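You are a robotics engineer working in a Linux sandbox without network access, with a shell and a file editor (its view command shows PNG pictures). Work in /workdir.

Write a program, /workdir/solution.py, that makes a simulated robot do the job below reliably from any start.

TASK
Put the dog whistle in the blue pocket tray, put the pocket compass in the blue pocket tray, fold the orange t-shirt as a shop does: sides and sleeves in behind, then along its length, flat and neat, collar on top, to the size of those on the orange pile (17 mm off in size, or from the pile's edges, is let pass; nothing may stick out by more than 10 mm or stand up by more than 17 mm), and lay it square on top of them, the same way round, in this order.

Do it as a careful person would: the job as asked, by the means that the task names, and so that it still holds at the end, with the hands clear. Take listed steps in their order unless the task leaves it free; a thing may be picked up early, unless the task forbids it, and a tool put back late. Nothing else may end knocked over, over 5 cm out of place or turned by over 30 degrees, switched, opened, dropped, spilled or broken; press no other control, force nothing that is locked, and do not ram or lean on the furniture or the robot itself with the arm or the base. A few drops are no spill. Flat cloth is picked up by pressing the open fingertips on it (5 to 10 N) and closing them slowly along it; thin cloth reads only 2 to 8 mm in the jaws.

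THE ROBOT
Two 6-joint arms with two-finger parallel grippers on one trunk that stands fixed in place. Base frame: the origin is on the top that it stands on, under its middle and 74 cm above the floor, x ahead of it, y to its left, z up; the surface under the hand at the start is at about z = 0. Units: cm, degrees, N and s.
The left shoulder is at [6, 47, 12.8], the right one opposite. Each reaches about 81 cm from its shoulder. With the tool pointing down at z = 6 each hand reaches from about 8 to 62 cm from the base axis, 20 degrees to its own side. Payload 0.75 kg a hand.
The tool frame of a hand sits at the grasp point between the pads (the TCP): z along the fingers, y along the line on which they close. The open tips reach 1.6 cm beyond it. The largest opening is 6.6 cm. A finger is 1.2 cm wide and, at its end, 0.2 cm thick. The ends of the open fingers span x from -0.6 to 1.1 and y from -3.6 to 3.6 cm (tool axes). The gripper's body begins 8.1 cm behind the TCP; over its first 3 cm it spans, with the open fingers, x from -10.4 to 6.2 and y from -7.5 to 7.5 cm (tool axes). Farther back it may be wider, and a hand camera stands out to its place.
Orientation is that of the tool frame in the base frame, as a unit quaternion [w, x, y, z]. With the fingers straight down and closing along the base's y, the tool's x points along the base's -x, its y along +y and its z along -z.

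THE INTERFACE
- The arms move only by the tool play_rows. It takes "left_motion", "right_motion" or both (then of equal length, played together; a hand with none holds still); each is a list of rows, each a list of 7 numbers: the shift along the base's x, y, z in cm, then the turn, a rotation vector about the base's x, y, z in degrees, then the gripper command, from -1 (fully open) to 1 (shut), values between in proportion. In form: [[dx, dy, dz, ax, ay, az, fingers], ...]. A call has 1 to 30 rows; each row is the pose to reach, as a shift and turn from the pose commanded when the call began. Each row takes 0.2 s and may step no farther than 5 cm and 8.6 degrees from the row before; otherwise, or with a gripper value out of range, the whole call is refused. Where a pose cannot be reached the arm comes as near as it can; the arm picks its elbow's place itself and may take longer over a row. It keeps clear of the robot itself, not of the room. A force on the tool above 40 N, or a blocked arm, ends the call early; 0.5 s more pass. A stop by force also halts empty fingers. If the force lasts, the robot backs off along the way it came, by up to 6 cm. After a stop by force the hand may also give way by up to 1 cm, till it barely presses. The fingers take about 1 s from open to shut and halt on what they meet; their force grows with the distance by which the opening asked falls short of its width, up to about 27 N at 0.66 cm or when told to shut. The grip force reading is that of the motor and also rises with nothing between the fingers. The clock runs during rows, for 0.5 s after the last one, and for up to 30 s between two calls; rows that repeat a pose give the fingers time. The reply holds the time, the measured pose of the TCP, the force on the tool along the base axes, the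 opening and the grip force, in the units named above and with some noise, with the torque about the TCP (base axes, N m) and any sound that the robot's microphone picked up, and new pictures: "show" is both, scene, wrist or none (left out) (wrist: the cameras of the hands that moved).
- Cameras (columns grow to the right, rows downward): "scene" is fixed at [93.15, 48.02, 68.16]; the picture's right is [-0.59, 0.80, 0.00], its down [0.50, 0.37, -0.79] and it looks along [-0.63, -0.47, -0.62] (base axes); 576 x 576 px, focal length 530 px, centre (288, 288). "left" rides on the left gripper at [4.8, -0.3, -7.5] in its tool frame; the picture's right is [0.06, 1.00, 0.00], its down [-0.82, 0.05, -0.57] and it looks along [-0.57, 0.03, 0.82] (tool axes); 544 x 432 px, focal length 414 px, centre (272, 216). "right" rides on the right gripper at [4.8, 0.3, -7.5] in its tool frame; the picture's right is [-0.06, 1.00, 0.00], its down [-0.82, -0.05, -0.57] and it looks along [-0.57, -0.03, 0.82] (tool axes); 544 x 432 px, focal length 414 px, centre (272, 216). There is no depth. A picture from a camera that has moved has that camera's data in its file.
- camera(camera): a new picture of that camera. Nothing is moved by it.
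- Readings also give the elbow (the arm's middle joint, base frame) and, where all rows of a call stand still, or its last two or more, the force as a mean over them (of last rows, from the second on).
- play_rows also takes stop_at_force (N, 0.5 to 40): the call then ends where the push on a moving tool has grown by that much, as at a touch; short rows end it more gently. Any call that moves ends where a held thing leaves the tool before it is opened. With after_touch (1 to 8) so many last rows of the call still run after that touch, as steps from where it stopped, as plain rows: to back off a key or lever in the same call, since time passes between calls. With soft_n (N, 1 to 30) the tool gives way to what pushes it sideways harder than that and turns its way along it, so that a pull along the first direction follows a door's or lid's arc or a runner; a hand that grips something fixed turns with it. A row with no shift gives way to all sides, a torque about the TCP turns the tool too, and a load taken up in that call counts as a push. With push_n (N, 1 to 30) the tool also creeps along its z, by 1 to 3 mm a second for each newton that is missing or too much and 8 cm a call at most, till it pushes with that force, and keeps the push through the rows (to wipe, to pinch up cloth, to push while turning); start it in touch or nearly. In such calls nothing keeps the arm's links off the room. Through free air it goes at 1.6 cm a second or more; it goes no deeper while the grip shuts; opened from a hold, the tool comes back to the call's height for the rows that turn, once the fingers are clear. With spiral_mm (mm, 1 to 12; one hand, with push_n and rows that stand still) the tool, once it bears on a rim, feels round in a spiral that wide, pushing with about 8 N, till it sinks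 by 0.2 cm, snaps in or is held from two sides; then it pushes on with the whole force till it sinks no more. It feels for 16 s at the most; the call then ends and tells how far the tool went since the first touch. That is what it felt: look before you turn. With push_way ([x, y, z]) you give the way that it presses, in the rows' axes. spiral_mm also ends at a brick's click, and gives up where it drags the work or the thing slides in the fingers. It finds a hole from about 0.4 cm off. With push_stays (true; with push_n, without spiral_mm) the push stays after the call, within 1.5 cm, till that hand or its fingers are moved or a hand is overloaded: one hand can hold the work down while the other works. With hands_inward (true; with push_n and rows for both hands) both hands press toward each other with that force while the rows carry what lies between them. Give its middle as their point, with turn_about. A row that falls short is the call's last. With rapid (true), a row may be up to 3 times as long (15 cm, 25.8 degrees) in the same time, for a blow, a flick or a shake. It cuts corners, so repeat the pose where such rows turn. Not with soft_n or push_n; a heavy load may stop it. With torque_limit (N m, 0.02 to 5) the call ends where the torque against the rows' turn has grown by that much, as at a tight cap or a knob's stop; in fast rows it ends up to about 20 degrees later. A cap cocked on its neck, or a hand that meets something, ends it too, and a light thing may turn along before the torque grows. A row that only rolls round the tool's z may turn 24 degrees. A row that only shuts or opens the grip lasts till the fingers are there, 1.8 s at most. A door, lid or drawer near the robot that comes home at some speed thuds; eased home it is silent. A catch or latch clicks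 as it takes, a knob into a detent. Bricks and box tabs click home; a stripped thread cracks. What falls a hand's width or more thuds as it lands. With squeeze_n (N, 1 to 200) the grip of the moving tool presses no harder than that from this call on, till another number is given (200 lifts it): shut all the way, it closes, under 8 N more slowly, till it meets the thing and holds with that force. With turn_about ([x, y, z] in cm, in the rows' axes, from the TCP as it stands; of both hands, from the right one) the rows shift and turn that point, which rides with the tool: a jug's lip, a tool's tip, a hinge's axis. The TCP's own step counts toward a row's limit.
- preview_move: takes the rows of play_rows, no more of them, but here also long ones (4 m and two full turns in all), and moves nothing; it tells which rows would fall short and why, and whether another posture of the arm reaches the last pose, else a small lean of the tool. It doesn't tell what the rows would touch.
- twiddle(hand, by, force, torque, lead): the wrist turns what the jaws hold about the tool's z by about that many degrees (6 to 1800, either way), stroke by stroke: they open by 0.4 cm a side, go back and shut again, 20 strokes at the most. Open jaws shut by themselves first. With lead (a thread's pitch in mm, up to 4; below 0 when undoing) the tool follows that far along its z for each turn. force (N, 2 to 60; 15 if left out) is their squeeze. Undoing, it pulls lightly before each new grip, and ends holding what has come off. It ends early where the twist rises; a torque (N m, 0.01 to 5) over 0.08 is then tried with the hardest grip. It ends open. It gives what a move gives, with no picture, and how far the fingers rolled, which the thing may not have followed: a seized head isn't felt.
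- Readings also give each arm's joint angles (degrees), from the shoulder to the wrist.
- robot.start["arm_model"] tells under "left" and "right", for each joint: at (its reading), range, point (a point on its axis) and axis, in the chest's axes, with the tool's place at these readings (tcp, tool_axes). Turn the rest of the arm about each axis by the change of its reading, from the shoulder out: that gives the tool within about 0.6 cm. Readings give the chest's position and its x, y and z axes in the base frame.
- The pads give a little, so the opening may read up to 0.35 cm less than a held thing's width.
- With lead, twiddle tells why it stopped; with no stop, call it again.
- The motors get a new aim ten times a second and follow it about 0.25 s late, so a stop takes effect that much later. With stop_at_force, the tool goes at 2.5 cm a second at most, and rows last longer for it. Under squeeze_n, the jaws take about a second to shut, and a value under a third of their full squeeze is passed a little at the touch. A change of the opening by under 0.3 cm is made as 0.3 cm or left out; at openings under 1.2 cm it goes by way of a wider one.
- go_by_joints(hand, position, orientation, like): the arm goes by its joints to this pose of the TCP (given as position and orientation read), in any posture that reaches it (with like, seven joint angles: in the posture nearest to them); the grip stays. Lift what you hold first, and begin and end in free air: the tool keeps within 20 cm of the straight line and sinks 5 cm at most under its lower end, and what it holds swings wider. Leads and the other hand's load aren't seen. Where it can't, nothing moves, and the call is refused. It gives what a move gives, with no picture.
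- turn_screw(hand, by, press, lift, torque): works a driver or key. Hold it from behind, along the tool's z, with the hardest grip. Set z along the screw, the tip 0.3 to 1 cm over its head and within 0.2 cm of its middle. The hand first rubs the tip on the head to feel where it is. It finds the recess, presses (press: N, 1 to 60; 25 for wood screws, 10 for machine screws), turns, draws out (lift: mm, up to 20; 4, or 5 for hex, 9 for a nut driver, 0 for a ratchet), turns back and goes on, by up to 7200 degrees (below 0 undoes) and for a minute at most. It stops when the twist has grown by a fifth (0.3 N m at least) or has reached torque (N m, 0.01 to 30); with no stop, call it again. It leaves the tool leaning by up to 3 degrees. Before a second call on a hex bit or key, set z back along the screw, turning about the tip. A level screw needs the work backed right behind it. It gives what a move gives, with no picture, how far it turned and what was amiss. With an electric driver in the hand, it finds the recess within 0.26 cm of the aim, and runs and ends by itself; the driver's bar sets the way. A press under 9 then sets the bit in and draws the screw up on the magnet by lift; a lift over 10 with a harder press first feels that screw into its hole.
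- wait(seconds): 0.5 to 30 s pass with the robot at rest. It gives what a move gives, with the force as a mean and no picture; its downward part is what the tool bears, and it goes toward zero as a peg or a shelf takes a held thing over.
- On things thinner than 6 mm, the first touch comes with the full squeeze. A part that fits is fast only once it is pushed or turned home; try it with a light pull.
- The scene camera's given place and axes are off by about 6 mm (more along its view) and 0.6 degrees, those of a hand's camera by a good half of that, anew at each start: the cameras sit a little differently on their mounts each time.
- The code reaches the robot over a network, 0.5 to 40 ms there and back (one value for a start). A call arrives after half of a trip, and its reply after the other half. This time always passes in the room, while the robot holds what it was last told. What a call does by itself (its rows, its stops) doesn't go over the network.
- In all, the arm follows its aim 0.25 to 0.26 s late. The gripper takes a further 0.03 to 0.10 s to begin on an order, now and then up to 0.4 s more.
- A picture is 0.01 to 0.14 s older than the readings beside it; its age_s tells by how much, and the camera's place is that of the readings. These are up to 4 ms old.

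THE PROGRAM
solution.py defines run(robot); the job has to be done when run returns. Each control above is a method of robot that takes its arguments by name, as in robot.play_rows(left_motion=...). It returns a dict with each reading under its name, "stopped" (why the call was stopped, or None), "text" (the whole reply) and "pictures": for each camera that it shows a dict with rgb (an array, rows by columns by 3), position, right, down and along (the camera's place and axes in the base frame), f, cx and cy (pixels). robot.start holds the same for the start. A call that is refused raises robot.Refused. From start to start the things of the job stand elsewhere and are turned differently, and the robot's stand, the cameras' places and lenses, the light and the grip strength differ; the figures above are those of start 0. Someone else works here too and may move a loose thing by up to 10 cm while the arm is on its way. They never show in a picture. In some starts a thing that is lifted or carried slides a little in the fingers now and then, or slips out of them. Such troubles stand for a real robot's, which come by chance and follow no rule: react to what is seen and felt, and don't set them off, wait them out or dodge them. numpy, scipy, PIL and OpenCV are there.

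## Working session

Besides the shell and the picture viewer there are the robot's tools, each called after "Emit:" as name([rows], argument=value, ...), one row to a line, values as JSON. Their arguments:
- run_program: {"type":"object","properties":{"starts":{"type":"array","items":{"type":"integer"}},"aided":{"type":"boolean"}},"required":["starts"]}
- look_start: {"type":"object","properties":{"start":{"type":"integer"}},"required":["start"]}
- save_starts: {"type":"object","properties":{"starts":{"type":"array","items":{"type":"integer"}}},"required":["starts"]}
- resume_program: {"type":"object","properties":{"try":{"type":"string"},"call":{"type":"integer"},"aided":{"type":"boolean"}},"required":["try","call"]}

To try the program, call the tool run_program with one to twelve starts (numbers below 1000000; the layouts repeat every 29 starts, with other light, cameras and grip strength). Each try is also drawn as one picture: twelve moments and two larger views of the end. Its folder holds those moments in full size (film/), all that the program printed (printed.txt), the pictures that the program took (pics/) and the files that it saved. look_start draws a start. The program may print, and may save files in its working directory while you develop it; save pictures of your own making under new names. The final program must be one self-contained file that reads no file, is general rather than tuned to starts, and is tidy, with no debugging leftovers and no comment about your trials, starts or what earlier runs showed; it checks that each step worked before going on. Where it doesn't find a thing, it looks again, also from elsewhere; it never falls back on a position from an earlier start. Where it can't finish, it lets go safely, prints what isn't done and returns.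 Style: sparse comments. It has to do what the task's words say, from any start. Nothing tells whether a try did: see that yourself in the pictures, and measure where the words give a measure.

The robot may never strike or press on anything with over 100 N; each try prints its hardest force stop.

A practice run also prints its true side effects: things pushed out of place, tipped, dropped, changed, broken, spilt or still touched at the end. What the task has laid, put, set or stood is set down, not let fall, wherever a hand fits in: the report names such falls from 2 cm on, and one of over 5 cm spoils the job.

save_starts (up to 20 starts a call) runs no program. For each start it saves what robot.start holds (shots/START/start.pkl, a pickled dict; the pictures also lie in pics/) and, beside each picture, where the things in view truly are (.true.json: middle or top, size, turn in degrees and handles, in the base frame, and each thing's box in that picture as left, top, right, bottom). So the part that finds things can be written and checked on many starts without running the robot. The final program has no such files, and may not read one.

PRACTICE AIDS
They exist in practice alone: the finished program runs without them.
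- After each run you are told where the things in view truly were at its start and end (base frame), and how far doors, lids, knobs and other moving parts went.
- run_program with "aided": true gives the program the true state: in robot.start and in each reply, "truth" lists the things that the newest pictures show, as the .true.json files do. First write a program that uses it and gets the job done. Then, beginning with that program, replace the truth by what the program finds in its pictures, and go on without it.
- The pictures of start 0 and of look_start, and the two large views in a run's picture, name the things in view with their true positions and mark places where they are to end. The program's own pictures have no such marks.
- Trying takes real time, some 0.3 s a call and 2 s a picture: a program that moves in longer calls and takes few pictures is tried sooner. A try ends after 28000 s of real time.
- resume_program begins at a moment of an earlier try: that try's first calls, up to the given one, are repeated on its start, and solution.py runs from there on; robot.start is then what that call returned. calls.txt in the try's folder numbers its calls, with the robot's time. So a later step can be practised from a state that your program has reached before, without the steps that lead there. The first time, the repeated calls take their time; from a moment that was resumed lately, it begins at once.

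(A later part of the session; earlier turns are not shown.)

```bash
cd /workdir; cat dev/see.py dev/shirt.py dev/cloth.py
```

```text
def pieces(mask, least=1):
    labels, count = ndimage.label(mask)
    sizes = np.bincount(labels.ravel(), minlength=count + 1)
    return [labels == i for i in np.argsort(-sizes) if i and sizes[i] >= least]


def filled(mask):
    hull = np.zeros(mask.shape, np.uint8)
    cv2.fillConvexPoly(hull, cv2.convexHull(cv2.findNonZero(mask.astype(np.uint8))), 1)
    return hull > 0


def footprint(shot, mask, height):
    """The table cells under an upright thing of this height with this silhouette."""
    return (shot.cam.plan(mask, 0.1 * height) > 0.5) & (shot.cam.plan(mask, 0.9 * height) > 0.5)


@dataclass(frozen=True)
class Box:
    centre: np.ndarray
    axis: np.ndarray
    size: np.ndarray

    def local(self, points):
        return (points - self.centre) @ np.array([self.axis, left_of(self.axis)]).T

    def point(self, ahead, aside):
        return self.centre + ahead * self.axis + aside * left_of(self.axis)

    def outside(self, points):
        return (np.abs(self.local(points)) - self.size / 2).max(-1)

    def ring(self):
        corners = [self.point(*(self.size / 2 * s)) for s in ((1, 1), (1, -1), (-1, -1), (-1, 1))]
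        return np.vstack([np.linspace(a, b, 10, endpoint=False) for a, b in zip(corners, np.roll(corners, -1, 0))])

    def toward(self, way):
        return replace(self, axis=self.axis * np.sign(self.axis @ way))


def box_round(points):
    centre, size, turn = cv2.minAreaRect(np.float32(points))
    return Box(vec(*centre), along(turn + 90 * (size[1] > size[0])), vec(max(size), min(size)))


def sightings(shot, kind):
    """Footprints of all that is wholly in view and looks like a thing of this kind."""
    if kind == "whistle":
        mask, height, areas = shot.dark() & (np.abs(shot.tint).max(-1) < 0.3), 1.8, (2.5, 13)
    elif kind == "compass":
        mask, height, areas = grown(grown(shot.brass() | ((shot.grey > 0.2) & grown(shot.brass(), 12)), 2), -2), 1.8, (11, 27)
    else:
        mask, height, areas = grown(grown(shot.blue(), 4), -4), 2.8, (110, 210)
    hidden, cloth, found = shot.hidden(), grown(shot.orange(), 4), []
    for piece in pieces(mask, 25)[:12]:
        if (piece & hidden).sum() > 0.012 * piece.sum() or (kind != "tray" and (piece & cloth).sum() > 0.2 * piece.sum()):
            continue
        cells = footprint(shot, piece if kind == "whistle" else filled(piece), height)
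        if areas[0] < cells.sum() * CELL ** 2 < areas[1] and box_round(GRID[cells]).size[0] < 2.2 * areas[1] ** 0.5:
            found.append(cells)
    return found


def middle(cells):
    return GRID[cells].mean(0)


def agreed(shots, kind, table):
    """The sighting that most others agree with."""
    found = [c for s in shots for c in sightings(s, kind) if table.holds(middle(c))]
    if not found:
        return None
    spots = np.array([middle(c) for c in found])
    return found[int(np.argmax([np.exp(-np.linalg.norm(spots - p, axis=1) / 2).sum() for p in spots]))]


class Table:
    def __init__(self, shots):
        bare = sum(s.cam.plan(grown(s.bare(), 3)) for s in shots)
        other = sum(s.cam.plan(~(grown(s.bare(), 6) | s.hidden() | s.orange() | s.blue())) for s in shots)
        score = np.cumsum((bare - other)[:, np.abs(GRID[0, :, 1]) < 45].sum(1))
        self.edge = GRID[int(score.argmax()), 0, 0]

    def holds(self, p):
        return -6 < p[0] < self.edge and abs(p[1]) < 70 and norm(p) > 7


def orange_cells(shots, z):
    seen = sum(s.cam.plan(~s.hidden(), z) for s in shots)
    return sum(s.cam.plan(s.cloth() & ~s.hidden(), z) for s in shots) > 0.6 * np.maximum(seen, 1)

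# Half the flat shirt as (across, down from the collar's tips), from the neck round to the middle of the hem.
HALF = np.array([(0, 1.3), (3, 1.0), (5.4, 0), (14, 4.9), (25.2, 12.5), (19.5, 20.4), (16, 19.1), (15.75, 43), (0, 43)])
CUFF, HEM = HALF[4], HALF[7]
PILE = vec(22.9, 18.9)
PILE_TOP = 4.2


def resampled(polygon, step=0.5):
    """Evenly spaced points on a closed line, with their outward normals and the corner each lies past."""
    ring = np.vstack([polygon, polygon[:1]])
    run = np.r_[0, np.cumsum(np.linalg.norm(np.diff(ring, axis=0), axis=1))]
    at_run = np.arange(0, run[-1], step)
    points = np.stack([np.interp(at_run, run, ring[:, k]) for k in range(2)], 1)
    way = np.roll(points, -2, 0) - np.roll(points, 2, 0)
    way *= np.sign(cv2.contourArea(np.float32(points), True)) / (np.linalg.norm(way, axis=1, keepdims=True) + 1e-9)
    return points, way[:, ::-1] * (1, -1), np.searchsorted(run, at_run, "right") - 1


WHOLE = resampled(np.vstack([HALF, HALF[-2:0:-1] * (-1, 1)]))[:2]


def silhouette(shot, box, height):
    """The pixels that an upright box covers, with a margin."""
    ring = replace(box, size=box.size + 1.6).ring()
    mask = np.zeros(shot.grey.shape, np.uint8)
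    if box.size.all():
        pixels = np.vstack([shot.cam.pixel(ring, z) for z in (0, height)])
        cv2.fillConvexPoly(mask, cv2.convexHull(np.int32(np.clip(pixels, -5000, 5000))), 1)
    return mask > 0


class Sheet:
    """The loose shirt as it lies: its cells, and the points and normals of its outline where that is in view."""

    def __init__(self, shots, pile, front, z=0.4):
        points, normals = [np.zeros((0, 2))], [np.zeros((0, 2))]
        votes = seen = ink = 0
        for shot in shots:
            cloth, hidden = shot.cloth(), shot.hidden() | silhouette(shot, pile, PILE_TOP)
            votes, seen = votes + shot.cam.plan(cloth & ~hidden, z), seen + shot.cam.plan(~hidden, z)
            ink = np.maximum(ink, shot.cam.plan(shot.printed() & grown(cloth, -4) & ~hidden, z))
            for ring in cv2.findContours(cloth.astype(np.uint8), cv2.RETR_EXTERNAL, cv2.CHAIN_APPROX_NONE)[0]:
                if len(ring) > 40:
                    ring = ring[:, 0]
                    p, n, source = resampled(shot.cam.ground(ndimage.gaussian_filter1d(ring.astype(float), 1.5, 0, mode="wrap"), z))
                    keep = ~grown(hidden, 3)[ring[source, 1], ring[source, 0]] & (np.abs(p) < (front - 0.5, 70)).all(1)
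                    points.append(p[keep])
                    normals.append(n[keep])
        self.points, self.normals, self.ink, self.front = np.vstack(points), np.vstack(normals), GRID[ink > 0.5], front
        found = pieces((votes > 0.55 * np.maximum(seen, 1)) & (GRID[..., 0] < front + 2), 300)
        self.cells = sum((cells for cells in found if cells.sum() > 0.15 * found[0].sum()), np.zeros(GRID.shape[:2], bool))
        unseen = (seen < 0.5) & (GRID[..., 0] < front) & (pile.outside(GRID) > 2)
        self.gaps = np.vstack([GRID[grown(self.cells, 3) & unseen], vec(-99, 0)])
        self.area = self.cells.sum() * CELL ** 2

    def outline(self, scale):
        """Points round the cloth, with the arms that reach `scale` cm along the outline from each and its normals."""
        ring = max(cv2.findContours(self.cells.T.astype(np.uint8), cv2.RETR_EXTERNAL, cv2.CHAIN_APPROX_NONE)[0], key=len)
        points, normals, _ = resampled(CORNER + CELL * ndimage.gaussian_filter1d(ring[:, 0].astype(float), 1.5, 0, mode="wrap"))
        return points, [np.roll(points, k * int(2 * scale), 0) - points for k in (1, -1)], normals

    def corners(self):
        """The outline's corners, each as its tip, the way into the cloth and its angle."""
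        points, (a, b), normals = self.outline(3.5)
        opening = np.degrees(np.arccos(np.clip((a * b).sum(1) / (np.linalg.norm(a, axis=1) * np.linalg.norm(b, axis=1) + 1e-9), -1, 1)))
        opening[((a + b) * normals).sum(1) > 0] = 180
        sharp = np.flatnonzero((opening == ndimage.minimum_filter1d(opening, 11, mode="wrap")) & (opening < 130))
        return [(points[k], unit(a[k] + b[k]), opening[k]) for k in sharp if np.linalg.norm(self.gaps - points[k], axis=1).min() > 1.5]

    def corner(self, near, inward, within):
        """The corner that best fits a place and a way into the cloth, if there is one."""
        fitting = [c for c in self.corners() if norm(c[0] - near) < within and c[1] @ inward > 0.3]
        return min(fitting, key=lambda c: norm(c[0] - near) / within + c[2] / 120 - c[1] @ inward, default=None)

    def lobes(self):
        """What sticks out between two notches of the outline, the narrowest first: its tip and the way into it."""
        points, (a, b), normals = self.outline(2)
        hollow = ((a + b) * normals).sum(1)
        notches = np.flatnonzero((hollow == ndimage.maximum_filter1d(hollow, 9, mode="wrap")) & (hollow > 0.85))
        found = []
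        for first, last in zip(notches, np.roll(notches, -1)):
            arc = np.roll(points, -first, 0)[:(last - first - 1) % len(points) + 2]
            height = np.abs((arc - arc[0]) @ left_of(unit(arc[-1] - arc[0])))
            if height.max() > 1.5:
                tip = arc[height.argmax()]
                found.append((len(arc), tip, unit((arc[0] + arc[-1]) / 2 - tip)))
        return [f[1:] for f in sorted(found, key=lambda f: f[0])]


@dataclass(frozen=True)
class Lie:
    """Where the flat pattern lies: the middle between the collar's tips, and the heading down the shirt."""
    top: np.ndarray
    turn: float

    def axes(self):
        return np.array([along(self.turn - 90), along(self.turn)])

    def place(self, uv):
        return self.top + np.asarray(uv) @ self.axes()

    def local(self, points):
        return (points - self.top) @ self.axes().T

    def paired(self, sheet, within, pattern=WHOLE):
        tree = cKDTree(np.c_[self.local(sheet.points), 1.5 * within * sheet.normals @ self.axes().T])
        distance, index = tree.query(np.c_[pattern[0], 1.5 * within * pattern[1]])
        return distance < within + 0.2, index

    def refined(self, sheet, pattern=WHOLE):
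        lie = self
        for within in (2.5, 2.0, 1.5, 1.0, 1.0, 0.7):
            hit, index = lie.paired(sheet, within, pattern)
            arm, normal = pattern[0][hit] @ lie.axes(), pattern[1][hit] @ lie.axes()
            slope = np.c_[normal, np.radians(arm[:, 0] * normal[:, 1] - arm[:, 1] * normal[:, 0])]
            off = ((sheet.points[index[hit]] - lie.top - arm) * normal).sum(1)
            step = np.linalg.solve(slope.T @ slope + 0.5 * np.eye(3), slope.T @ off)
            lie = Lie(lie.top + step[:2], lie.turn + step[2])
        return lie


def best_lie(sheet, pattern=WHOLE):
    """The place of the pattern that explains most of the outline."""
    guesses = []
    for turn in range(0, 360, 5):
        axes = Lie(vec(0, 0), turn).axes()
        i, j = np.nonzero(sheet.normals[::2] @ (pattern[1][::2] @ axes).T > 0.96)
        votes = blur(np.histogram2d(*(sheet.points[::2][i] - pattern[0][::2][j] @ axes).T, 160, [(-50, 110), (-60, 100)])[0], 0.8)
        guesses.append((votes.max(), turn, np.unravel_index(votes.argmax(), votes.shape) + vec(-49.5, -59.5)))
    lies = [Lie(top, turn).refined(sheet, pattern) for _, turn, top in sorted(guesses, key=lambda g: -g[0])[:14]]
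    return max(lies, key=lambda lie: matched(lie, sheet, pattern))


def part(near, radius):
    keep = np.linalg.norm(WHOLE[0] - near, axis=1) < radius
    return WHOLE[0][keep], WHOLE[1][keep]


def matched(lie, sheet, pattern=WHOLE, within=0.8, least=0.6):
    """The share of the pattern's outline, as far as it is on the table, that is found in the pictures."""
    on_table = lie.place(pattern[0])[:, 0] < sheet.front - 1
    return float((lie.paired(sheet, within, pattern)[0] & on_table).sum() / max(on_table.sum(), least * len(on_table)))


TIPS = 1.6


@dataclass(frozen=True)
class Grip:
    """A pinch at the cloth's edge: one fingertip stands `depth` inside the edge, the other on the table."""
    edge: np.ndarray
    inward: np.ndarray
    depth: float = 2.8
    skew: float = 60.0
    z: float = 0.0

    def held(self):
        return self.edge + self.depth * self.inward

    def closing(self, pose):
        """The way along which the fingers close, pointing into the cloth."""
        way = left_of(along(pose.yaw))
        return way * np.sign(way @ self.inward)

    def askew(self, pose, way):
        return wrap(heading(self.closing(pose)) - heading(way), 180)


def tips_of(pose):
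    return pose.p + TIPS * pose.axes()[:, 2]


def posed(tips, yaw, lean, gap=0.0):
    pose = Pose(tips, yaw, vec(*lean), gap)
    return pose.to(tips - TIPS * pose.axes()[:, 2])


def clear_of_each_other(choices):
    """From each hand's (cost, pose, shift) the cheapest poses that leave room between the arms, or None."""
    ranked = [sorted(found, key=lambda f: f[0])[:50] for found in choices.values()]
    for choice in sorted(product(*ranked), key=lambda c: sum(f[0] for f in c)):
        poses = {h: f[1] for h, f in zip(choices, choice)}
        if len(poses) == 1 or (room(poses) > 2 and room({h: q.to(q.p + shift) for h, (_, q, shift) in zip(choices, choice)}) > 1.5
                               and room({h: above(h, q, 9) for h, q in poses.items()}) > 2):
            return poses
    return None


def in_the_way(pose, obstacles):
    """How much nearer than it should the hand comes to things on the table, given as boxes with their heights."""
    fingers = [(x, side * (pose.gap / 2 + out), z) for side in (1, -1) for x, out, z in ((0, 0.3, 1.6), (-1, 1.6, -2), (1, 1.6, -2), (0, 3, -5))]
    points = pose.p + np.vstack([fingers, BODY]) @ pose.axes().T
    return max((np.minimum(height + 1 - points[:, 2], 0.7 - box.outside(points[:, :2])).max() for box, height in obstacles), default=0)


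def effort(arms, hand, pose, shift):
    """Zero where the hand can easily go from the pose by `shift`."""
    for q in (pose, pose.to(pose.p + shift)):
        if strain(hand, q) > 2:
            return np.inf
    return max(0, *(max(strain(hand, q), 3 * in_the_way(q, arms.obstacles.values())) for q in (pose, pose.to(pose.p + shift))))


def pinch_choices(arms, hand, grip, then, flip):
    b, gap = bearing(hand, grip.edge), grip.depth + 1.0
    for skew, half_turn in product(np.arange(-grip.skew, grip.skew + 1, 10), (90, 270)):
        closing = along(heading(grip.inward) + skew)
        yaw = b + wrap(heading(closing) + half_turn - b)
        askew = 0 if flip is None else wrap(heading(closing) - heading(flip), 180)
        awkward = (skew / (25 if flip is None else 50)) ** 2 + (askew / 35) ** 2 + 0.004 * abs(yaw - b)
        awkward += 0.2 * max(0, abs(yaw - b) - 135, abs(yaw + then - 2 * askew - b) - 135)
        for lean in range(-30, 49, 6) if abs(askew) < 62 or grip.skew < 20 else ():
            pose = posed(at(grip.held() - gap / 2 * closing, grip.z + 0.01 * abs(lean)), yaw, lean * along(yaw), gap)
            cost = effort(arms, hand, pose, at(gap / 2 * closing, 0))
            if cost <= 2:
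                yield cost + awkward + (lean / 25) ** 2, pose, at(gap / 2 * closing, 0)


def pinch_poses(arms, grips, then=0.0, flip=None, goals=None):
    """Poses with both fingertips on the table, from which the cloth can be turned by `then` and flipped along `flip`."""
    swings = {h: wrap(bearing(h, goals[h]) - bearing(h, g.edge)) if goals else 0 for h, g in grips.items()}
    return clear_of_each_other({h: list(pinch_choices(arms, h, g, then - swings[h], flip)) for h, g in grips.items()})


def come_down(arms, poses):
    idle = [h for h in HANDS if h not in poses and arms.aim[h].gap > 0]
    arms.go(raised(arms, [*poses, *idle], 14), parked(*idle, *(h for h in poses if len(poses) > 1 and arms.aim[h].p[2] > 33)) or {},
            {h: above(h, q, 9) for h, q in poses.items()}, {**{h: q.up(2.8) for h, q in poses.items()}, "pace": 3.5})
    arms.settle(poses, 0.35, (1, 1, 0))


def pinch(arms, grips, poses):
    """Presses the open fingertips down and closes the outer one up to the one that stands on the cloth."""
    if poses is None:
        raise Mishap("the cloth is out of reach")
    come_down(arms, poses)
    shut = {h: q.to(q.p + at(0.4 * q.gap * grips[h].closing(q), 0)).but(gap=0) for h, q in poses.items()}
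    arms.move({h: q.up(0.1) for h, q in poses.items()}, {**poses, "rows": 3}, {h: poses[h].blend(q, 0.3).but(gap=0) for h, q in shut.items()},
              {**shut, "rows": 2}, shut, push_n=6, push_way=[0, 0, -1])
    check_hold(arms, poses)


def check_hold(arms, hands):
    if min(arms.gap(h) for h in hands) < 0.05:
        raise Mishap("a hand has no cloth in it")


def tipped(hand, tips, yaw, lean=(0.0, 0.0), gap=0.0):
    """The pose that has the fingertips at a point; the hand leans as far as it must to keep clear and to reach."""
    pose = posed(tips, yaw, lean, gap)
    for k, post in enumerate((vec(0, 0), SHOULDER[hand][:2])):
        for _ in range(16):
            if cramp(hand, pose)[k] > 0:
                pose = posed(tips, yaw, pose.lean + 3 * unit(post - tips[:2]), gap)
    return posed(tips, yaw, eased(hand, pose).lean, gap)


def guided(arms, tracks, turns=None, leans=None, lead=0):
    """Legs that take the fingertips along their tracks; past the first `lead` points the hands turn and take on the leans."""
    def pose(hand, tips, t):
        now = arms.aim[hand]
        return tipped(hand, tips, now.yaw + t * (turns or {}).get(hand, 0), (1 - t) * now.lean + t * (leans or {}).get(hand, vec(0, 0)))
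    count = len(next(iter(tracks.values())))
    return [roomy({h: pose(h, track[i], max(0, i + 1 - lead) / (count - lead)) for h, track in tracks.items()}) for i in range(count)]


def roomy(poses):
    """Leans two hands away from each other about their fingertips till there is room between them."""
    for _ in range(12):
        if len(poses) < 2 or room(poses) > 2:
            break
        poses = {h: posed(tips_of(q), q.yaw, q.lean + 3 * unit((poses[other(h)].p - q.p)[:2]), q.gap) for h, q in poses.items()}
    return poses


def abreast(middles, across, span):
    """Tracks for both hands, `span` apart on either side of a middle track."""
    across = np.broadcast_to(across, (len(middles), 2))
    return {h: [p + at(side * span / 2 * a, 0) for p, a in zip(middles, across)] for h, side in zip(HANDS, (1, -1))}


def release_choices(arms, hand, tips, yaw, inward, most):
    for tilt, side in product(range(most, -31, -10), range(-48, 49, 6)):
        pose = posed(tips, yaw, tilt * inward + side * left_of(inward))
        cost = effort(arms, hand, pose, at(-2 * inward, 0.5))
        if cost <= 2:
            yield cost + (most - tilt) / 12 + (side / 25) ** 2, pose, at(-2 * inward, 0.5)


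def release_poses(arms, ends, yaws, inwards, most=35):
    """Poses that point the fingers toward the cloth as far as can be, so that what they hold falls flat."""
    return clear_of_each_other({h: list(release_choices(arms, h, ends[h], yaws[h], inwards[h], most)) for h in ends})


def let_go(arms, ways, stroke=2.5, gap=1.8):
    """Opens each hand a little while it strokes on along its way, and lifts it."""
    def leg(on, up):
        return {h: tipped(h, tips_of(arms.aim[h]) + at(on * way, up), arms.aim[h].yaw, arms.aim[h].lean, gap) for h, way in ways.items()}
    arms.move(leg(0, 0), {**leg(stroke, 0.6), "rows": 2}, leg(stroke, 9), strict=False)


def hoist(arms, middle, across, span, leans=None, twists=None):
    """Lifts the cloth between the hands till it hangs below `middle`, with the line between them along `across`."""
    left, right = (tips_of(arms.aim[h]) for h in HANDS)
    start, turn = (left + right) / 2, wrap(heading(across) - heading(left - right))
    steps = np.linspace(0, 1, 6)[1:]
    middles = [at(start + t * (middle - start), start[2] + t ** 0.7 * (middle - start)[2]) for t in steps]
    widths = [(1 - t) * norm(left - right) / span + t for t in steps]
    tracks = abreast(middles, [w * along(heading(left - right) + t * turn) for t, w in zip(steps, widths)], span)
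    arms.move(*guided(arms, tracks, {h: turn + (twists or {}).get(h, 0) for h in HANDS}, leans), pace=4.4)
    check_hold(arms, HANDS)


ARC = ((1, 1), (0.83, 0.9), (0.64, 0.75), (0.42, 0.55), (0.22, 0.35), (0.08, 0.16), (0, 0))


def sweep(end, way, height, travel):
    """Points of a track that comes down to `end` from `height` above it and `travel` before it."""
    return [end + at(-back * travel * way, up * height) for back, up in ARC]


def give_up_hold(arms, spot=(28, 16)):
    """Lowers whatever cloth is held to a free spot and lets it go."""
    held = [h for h in HANDS if arms.aim[h].gap == 0 and arms.gap(h) > 0.05 and arms.aim[h].p[2] > 6]
    for h in HANDS:
        if h not in held:
            gap = max(4, arms.aim[h].gap)
            arms.move({h: arms.aim[h].but(gap=gap), "rows": 2}, {h: raised(arms, [h], 14)[h].but(gap=gap)}, strict=False)
            arms.go(parked(h), strict=False)
    if held:
        tips = {h: tips_of(arms.aim[h]) for h in held}
        shift = spot - np.mean(list(tips.values()), 0)[:2]
        arms.move(*guided(arms, {h: [at(p[:2] + shift, z) for z in (p[2], 2.5)] for h, p in tips.items()}), strict=False)
        let_go(arms, {h: vec(0, 0) for h in held})
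```

```bash
cd /workdir; cat dev/flat.py dev/fold.py
```

```text
PATIENCE = 1500


@dataclass(frozen=True)
class Site:
    pile: Box
    tray: Box
    front: float

    def left_of_things(self):
        """The least y at which cloth lies clear of the pile and the tray."""
        return max(box.ring()[:, 1].max() for box in (self.pile, self.tray))

    def bench(self):
        """Where the shirt lies while it is folded."""
        return Lie(vec(np.clip(self.front - 2, 54.5, 56.3), 1.5), 180)

    def spread(self):
        """The place nearest to the bench where the whole shirt lies clear of the pile and the tray."""
        lies = [Lie(self.bench().top + (0, y), 180) for y in np.arange(0, 14, 0.5)]
        return next((lie for lie in lies if min(box.outside(lie.place(WHOLE[0])).min() for box in (self.pile, self.tray)) > 2), lies[-1])


def look_over(arms, site, centre, distance=64, z=0.4):
    """The loose shirt, seen from above by both hands and again wherever a finger or the picture's edge cuts it off."""
    shots = []
    for hand in ("left", "right", "left", "right"):
        hand = hand if centre[1] < 20 else "left"
        arms.go(raised(arms, HANDS, 12), {**parked(other(hand)), hand: view_pose(hand, centre, distance, arms.aim[hand])}, strict=False)
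        shots.append(arms.look(hand))
        sheet = Sheet(shots, site.pile, site.front, z)
        if sheet.area < 100:
            centre, distance = vec(32, 55 - 25 * len(shots)), 64
        elif len(sheet.gaps) > 1:
            centre, distance = np.median(sheet.gaps, 0), min(distance, 50)
        elif len(shots) > 1 or centre[1] >= 20:
            break
    if sheet.area < 100:
        raise Unfinished("the t-shirt is not to be seen")
    return sheet


def lay_crosswise(arms, site, span):
    """Hangs the shirt up between the hands and lays it down trailing, toward the trunk."""
    right = vec(np.clip(site.front - 31.5, 16.5, 19), max(site.left_of_things() + 4, -13))
    clear = SHOULDER["left"][0] + np.sqrt(max(0, 19 ** 2 - (SHOULDER["left"][1] - right[1] - span - 1.5) ** 2))
    across = unit(vec(max(0, min(clear, site.front - 30) - right[0]), span))
    track = sweep(at(right + span / 2 * across, 1), vec(-1, 0), 35, 36)
    hoist(arms, track[0], vec(0, 1), span)
    acrosses = [unit(vec(0, 1) + t * (across - (0, 1))) for t in np.linspace(0, 1, len(track))]
    arms.move(*guided(arms, abreast(track[1:], acrosses[1:], span)), pace=4.4)
    check_hold(arms, HANDS)
    let_go(arms, {"left": vec(0, 1), "right": vec(0, -1)})


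def take(arms, grips, then=0.0, flip=None):
    poses = pinch_poses(arms, grips, then, flip)
    pinch(arms, grips, poses)
    return poses


def shake_out(arms, site, grip):
    """Trails the shirt from one end, takes the far tip as well and lays it down stretched between the two."""
    take(arms, {"left": grip})
    goal = vec(min(34, site.front - 20), 52, 2.5)
    track = sweep(goal, vec(0, 1), 51, 56)
    start = tips_of(arms.aim["left"])
    arms.move(*guided(arms, {"left": [at(0.7 * start + 0.3 * track[0], 30), *track]}), pace=4.4)
    bundle = Sheet([survey(arms, "right", vec(goal[0], 14), 56)], site.pile, site.front)
    check_hold(arms, ["left"])
    tips = bundle.corners() if bundle.area > 50 else []
    if not tips:
        raise Mishap("the far tip is not to be seen")
    tip, inward, _ = max(tips, key=lambda c: norm(c[0] - goal[:2]) + 0.35 * c[0][0] - c[2] / 25)
    take(arms, {"right": Grip(tip, inward)})
    lay_crosswise(arms, site, min(45, norm(tip - goal[:2]) + 4))


def fetch(arms, sheet):
    """The right hand brings cloth that the left one can't reach to the middle of the table."""
    points, _, normals = sheet.outline(1)
    for k in np.argsort(np.linalg.norm(points - (36, -10), axis=1))[::8]:
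        grips = {"right": Grip(points[k], -normals[k])}
        if pinch_poses(arms, grips):
            take(arms, grips)
            arms.move(raised(arms, ["right"], 35))
            return give_up_hold(arms)
    raise Unfinished("the t-shirt is out of reach")


def hem_of(sheet, lie, side):
    across, down = lie.axes() * [[side], [1]]
    return sheet.corner(lie.place(HEM * (side, 1)), -unit(across + down), 6)


def flat_hem(sheet):
    """The pattern's place and the hem's two corners, if the lower body lies flat."""
    pattern, found = part(vec(0, HEM[1]), 19), [(0.73, None)]
    for a, b in permutations(sheet.corners(), 2):
        down = left_of(unit(a[0] - b[0]))
        if 26 < norm(a[0] - b[0]) < 35 and (a[1] + b[1]) @ down < 0:
            lie = Lie((a[0] + b[0]) / 2 - HEM[1] * down, heading(down)).refined(sheet, pattern)
            found.append((matched(lie, sheet, pattern, 1.1, 0.4), (lie, a, b)))
    return max(found, key=lambda f: f[0])[1]


def free_shoulders(sheet):
    """The pattern's place and the two cuffs, if the outline runs from one to the other by way of the collar."""
    points, corners = sheet.outline(1)[0], [c for c in sheet.corners() if c[2] < 115]
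    for a, b in zip(corners, corners[1:] + corners[:1]):
        first, last = (np.linalg.norm(points - c[0], axis=1).argmin() for c in (a, b))
        arc, down = np.roll(points, -first, 0)[:(last - first) % len(points) + 1], left_of(unit(a[0] - b[0]))
        bulge = max((arc - a[0]) @ down, key=abs)
        if sheet.area > 600 and 42 < norm(a[0] - b[0]) < 50.5 and 47 < len(arc) / 2 < 60 and 6.5 < abs(bulge) < 15:
            lie = Lie((a[0] + b[0]) / 2 + bulge * down, heading(-bulge * down))
            return (lie, a, b) if bulge < 0 else (lie, b, a)
    return None


def face_up(sheet, lie):
    return (np.abs(lie.local(sheet.ink) - (0, 17)) < (9, 11)).all(1).sum() * CELL ** 2 > 6


def turn_needed(grips):
    return wrap(90 - heading(grips["left"].edge - grips["right"].edge))


def two_handed(arms, corners):
    """Grips for two corners, the left hand taking the one that lies nearer to it; None if they are out of reach."""
    corners = sorted(corners, key=lambda c: norm(c[0] - SHOULDER["left"][:2]) - norm(c[0] - SHOULDER["right"][:2]))
    grips = {h: Grip(*c[:2]) for h, c in zip(HANDS, corners)}
    return grips if pinch_poses(arms, grips, turn_needed(grips)) else None


def wrong_way_up(sheet, lie):
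    """True if the shirt would end face up when laid down from the hands that are nearest."""
    return face_up(sheet, lie) and abs(wrap(lie.turn)) > 100


def lay_by_cuffs(arms, site, grips):
    take(arms, grips, turn_needed(grips))
    lay_crosswise(arms, site, 45)


def lay_by_hem(arms, goal, grips):
    """Lifts the shirt by its hem and lays it down with the hem by the trunk."""
    line = grips["left"].held() - grips["right"].held()
    poses = take(arms, grips, turn_needed(grips), left_of(line))
    twists = {h: -grips[h].askew(q, left_of(line)) for h, q in poses.items()}
    end, span = at(goal.place((0, 41.7)), 0.8), norm(line) + 1.2
    hoist(arms, end + (43.5, 0, 45.2), vec(0, 1), span, twists=twists)
    tracks = abreast([end + (43.5, 0, 41.7), *sweep(end, vec(-1, 0), 37.5, 42)], vec(0, 1), span)
    inwards = {h: along(twists[h]) for h in HANDS}
    ends = release_poses(arms, {h: t[-1] for h, t in tracks.items()}, {h: arms.aim[h].yaw + twists[h] for h in HANDS}, inwards)
    arms.move(*guided(arms, tracks, twists, ends and {h: q.lean for h, q in ends.items()}), pace=4.8)
    check_hold(arms, HANDS)
    let_go(arms, {h: -way for h, way in inwards.items()}, 2.0)


def as_spread(sheet, site):
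    """The shirt's place, if it lies flat and face down with its hem by the trunk."""
    lie = best_lie(sheet)
    across = lie.local(GRID[sheet.cells])[:, 0]
    good = abs(wrap(lie.turn - 180)) < 15 and matched(lie, sheet) > 0.6 and min(-across.min(), across.max()) > 17
    return lie if good and not face_up(sheet, lie) and hem_of(sheet, lie, 1) and hem_of(sheet, lie, -1) else None


def cuffs_in_view(sheet):
    """Corners of sleeves that lie flat; first the one by which the left hand brings the shirt face down."""
    lie = best_lie(sheet)
    sides = (-1, 1) if face_up(sheet, lie) else (1, -1)
    cuffs = [sheet.corner(lie.place(CUFF * (side, 1)), -side * lie.axes()[0], 8) for side in sides]
    return [c for c in cuffs if c] if matched(lie, sheet) > 0.4 and sheet.area > 700 else []


def left_grips(arms, ends):
    return [grip for grip in (Grip(*end[:2], 3.2) for end in ends) if pinch_poses(arms, {"left": grip})]


def loose_ends(arms, sheet):
    """Grips by which the left hand can take the shirt up, the most promising first."""
    likely = sheet.lobes() if sheet.area < 420 else cuffs_in_view(sheet)
    return left_grips(arms, likely + sorted(sheet.corners(), key=lambda c: -c[0][1]))


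def next_lay(arms, site, sheet, done):
    """The name of the step that brings the shirt nearest to lying spread, and that step with its arguments."""
    hem, shoulders = flat_hem(sheet), free_shoulders(sheet)
    if hem and done[-3:] != ["hem"] * 3 and (grips := two_handed(arms, hem[1:])):
        if not wrong_way_up(sheet, hem[0]):
            return "hem", lay_by_hem, site.spread(), grips
        if grips["right"].edge[1] < -6:
            return "hem", lay_by_hem, Lie(vec(site.bench().top[0], 14), 180), grips
    elif shoulders and done[-2:] != ["cuffs"] * 2:
        if not wrong_way_up(sheet, shoulders[0]) and (grips := two_handed(arms, shoulders[1:])):
            return "cuffs", lay_by_cuffs, site, grips
    if ends := loose_ends(arms, sheet):
        return "shake", shake_out, site, ends[len(done) % len(ends) if done[-3:] == ["shake"] * 3 else 0]
    return "fetch", fetch, sheet


def flatten(arms, site, sheet):
    """Lays the shirt down anew till it is spread out for folding."""
    done = []
    while arms.clock() < PATIENCE:
        name, step, *arguments = next_lay(arms, site, sheet, done)
        done.append(name)
        try:
            step(arms, *arguments)
        except Mishap:
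            give_up_hold(arms)
        sheet = look_over(arms, site, vec(32, 10))
        if lie := as_spread(sheet, site):
            return sheet, lie
    raise Unfinished("the t-shirt could not be spread out")


WIDTH = 16.8
LENGTH = 44.3
SHORT = 1.0
HALF_FOLDED = resampled(np.vstack([HALF, [(-WIDTH / 2, 43), (-WIDTH / 2, 2), (-5.4, 0), (-3, 1)]]))[:2]


def page_turn(start, end, rise=0.7, count=8):
    """A track over a fold line, low enough not to lift what stays on the table."""
    height = rise * norm((end - start)[:2]) / 2 + 0.6
    return [start + (end - start) * (1 - np.cos(a)) / 2 + height * np.sin(a) * UP for a in np.linspace(0, np.pi, count + 1)[1:]]


def mirrored(v, normal):
    return v - 2 * (v @ normal) * normal


def rotated(v, by):
    return norm(v) * along(heading(v) + by)


def turn_over(arms, grips, way, tracks, turn=0.0, lead=0, tilt=35, gap=1.8, stroke=2.0):
    """Pinches the cloth and takes it along the tracks, so that it is flipped along `way` and turned by `turn`."""
    ends = {h: track[-1] for h, track in tracks.items()}
    poses = pinch_poses(arms, grips, turn, way, ends)
    if not poses:
        raise Mishap("the cloth is out of reach")
    turns = {h: turn - 2 * grips[h].askew(q, way) for h, q in poses.items()}
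    inwards = {h: rotated(mirrored(grips[h].closing(q), way), turn) for h, q in poses.items()}
    final = release_poses(arms, ends, {h: q.yaw + turns[h] for h, q in poses.items()}, inwards, tilt)
    if not final:
        raise Mishap("the cloth's new place is out of reach")
    pinch(arms, grips, poses)
    legs = guided(arms, tracks, turns, {h: q.lean for h, q in final.items()}, lead)
    for stage in filter(None, (legs[:lead], legs[lead:])):
        arms.move(*stage, pace=3.2)
        arms.settle(poses, 0.4, (1, 1, 0))
        check_hold(arms, poses)
    let_go(arms, {h: -inward for h, inward in inwards.items()}, stroke, gap)


def side_grips(sheet, lie, side):
    """Grips for the sleeve's outer corner and the hem's corner on one side."""
    across, down = lie.axes() * [[side], [1]]
    sleeve = [c for c in sheet.corners() if (c[0] - lie.top) @ down < 26 and (c[0] - lie.top) @ across > 16]
    points = sheet.outline(1)[0]
    points = points[(points - lie.top) @ down < 26]
    cuff = max(sleeve, key=lambda c: c[0] @ (across - 0.3 * down), default=(points[(points @ across).argmax()], -across))
    hem = hem_of(sheet, lie, side)
    if hem is None:
        raise Mishap("the side does not lie flat")
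    own = HANDS[int(across[1] < 0)]
    return {own: Grip(*cuff[:2]), other(own): Grip(hem[0], -unit(across + down))}


def side_track(lie, held, line):
    u, v = held
    return page_turn(at(lie.place(held), 0.3), at(lie.place((2 * line - u, v)), 1.0))


def fold_right(arms, site, sheet, lie):
    """Draws the shirt to the bench by its right side, and folds that side over the back."""
    grips = side_grips(sheet, lie, -1)
    goal = Lie(vec(lie.top[0], site.bench().top[1]), 180)
    pull = lie.place((0, 38))[1] - goal.top[1] > 1.5
    tracks = {}
    for h, line in (("right", -WIDTH / 2 - 0.5), ("left", -WIDTH / 2 - 0.4)):
        held = lie.local(grips[h].held())
        tracks[h] = side_track(goal if pull else lie, held, line)
        if pull:
            start, end = grips[h].held(), goal.place(held + (1.3, 0))
            tracks[h] = [at(0.7 * start + 0.3 * end, 5), at(end, 5.5), *(at(p, max(p[2], 4.5 - i)) for i, p in enumerate(tracks[h][1:]))]
    turn_over(arms, grips, lie.axes()[0], tracks, wrap(180 - lie.turn) * pull, 2 * pull)


def right_edge(sheet, lie):
    """How far the cloth reaches to the right of the shirt's middle, at the chest and at the hem."""
    u, v = lie.local(GRID[sheet.cells]).T
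    return [np.percentile(np.append(u[np.abs(v - down) < 3], 0), 0.3) for down in (12, 38)]


def as_half(sheet, site):
    """The shirt's place, if its right side is well folded."""
    lie = best_lie(sheet, HALF_FOLDED)
    widest = lie.local(GRID[sheet.cells])[:, 0].min()
    good = abs(wrap(lie.turn - 180)) < 15 and matched(lie, sheet, HALF_FOLDED) > 0.6 and widest > -WIDTH / 2 - 2
    return lie if good and max(right_edge(sheet, lie)) < -WIDTH / 2 + 1.8 else None


def fold_left(arms, site, sheet, lie):
    grips = side_grips(sheet, lie, 1)
    lines = dict(zip(HANDS, np.add(right_edge(sheet, lie), (WIDTH + 0.3, WIDTH + 1.0))))
    turn_over(arms, grips, -lie.axes()[0], {h: side_track(lie, lie.local(g.held()), lines[h]) for h, g in grips.items()})


def reach_of(sheet, box, aside=None, ahead=None):
    """The least and greatest extent of the cloth along the box at `aside`, or across it at `ahead`."""
    local = box.local(GRID[sheet.cells])
    k, place = (1, aside) if ahead is None else (0, ahead)
    run = local[np.abs(local[:, k] - place) < 1, 1 - k]
    return np.percentile(run, (0.5, 99.5)) if len(run) else vec(0, 0)


def as_oblong(sheet, length, widths):
    """The box along the middle of the cloth's collar end and pointing away from it, if the cloth fills it and is of this size."""
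    box = box_round(GRID[sheet.cells])
    box = Box(box.centre, box.axis if abs(box.axis[0]) > 0.7 else left_of(box.axis), box.size).toward(vec(-1, 0))
    far = box.local(GRID[sheet.cells])[:, 0].min()
    hanging = box.point(far, 0)[0] > sheet.front - 2.5
    stations = far + np.linspace(3 if hanging else 4, 11 if hanging else 19, 8)
    slope, offset = np.polyfit(stations, [reach_of(sheet, box, ahead=a).mean() for a in stations], 1)
    box = Box(box.point(0, offset), rotated(box.axis, angle(slope, 1)), box.size)
    local = box.local(GRID[sheet.cells])
    near, width = reach_of(sheet, box, 0)[1], max(np.ptp(reach_of(sheet, box, ahead=a)) for a in np.arange(far + 1, -far))
    seen = near - local[:, 0].min()
    whole = max(seen, length) if hanging else seen
    good = sheet.area > 0.84 * seen * width and whole < seen + 12 and abs(whole - length) < 2.6 and widths[0] < width < widths[1]
    return Box(box.point(near - whole / 2, 0), box.axis, vec(whole, width)) if good else None


def as_strip(sheet, site):
    return as_oblong(sheet, LENGTH, (15.8, 19.2))


def as_packet(sheet, site):
    return as_oblong(sheet, (LENGTH + SHORT) / 2 - 1, (16.4, 19.8))


def end_grips(sheet, box, inset, depth=3.0):
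    """Grips near both corners of the end that the box points to."""
    grips = {}
    for h, edge, side in zip(HANDS, reach_of(sheet, box, ahead=box.size[0] / 2 - 5), (1, -1)):
        aside = edge + inset * side
        grips[h] = Grip(box.point(reach_of(sheet, box, aside)[1], aside), -box.axis, depth, 10)
    return grips


def fold_length(arms, site, sheet, strip):
    """Folds the hem up to the shoulders."""
    grips = end_grips(sheet, strip, 2.4)
    held = {h: strip.local(g.held()) for h, g in grips.items()}
    half = (held["right"][1] - held["left"][1]) / 2 + 0.2
    tracks = {h: page_turn(at(grips[h].held(), 0.3), at(strip.point(SHORT - held[h][0], side * half), 2.0)) for h, side in zip(HANDS, (-1, 1))}
    turn_over(arms, grips, -strip.axis, tracks)


def fold_shirt(arms, site, sheet):
    """Folds the shirt on the table, and begins anew where a fold has come out badly."""
    folds, shapes = (fold_right, fold_left, fold_length), (as_spread, as_half, as_strip, as_packet)
    views = (64, 0.4, 22), (56, 1.0, 22), (46, 1.5, 12)
    while True:
        sheet, shape = flatten(arms, site, sheet)
        stage = tries = 0
        while shape and tries < 3:
            try:
                folds[stage](arms, site, sheet, shape)
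            except Mishap:
                give_up_hold(arms)
            distance, z, down = views[stage]
            sheet = look_over(arms, site, site.bench().place((0, down)), distance, z)
            if shape := shapes[stage + 1](sheet, site):
                stage, tries = stage + 1, 0
                if stage == len(folds):
                    return sheet, shape
            else:
                shape, tries = shapes[stage](sheet, site), tries + 1
```

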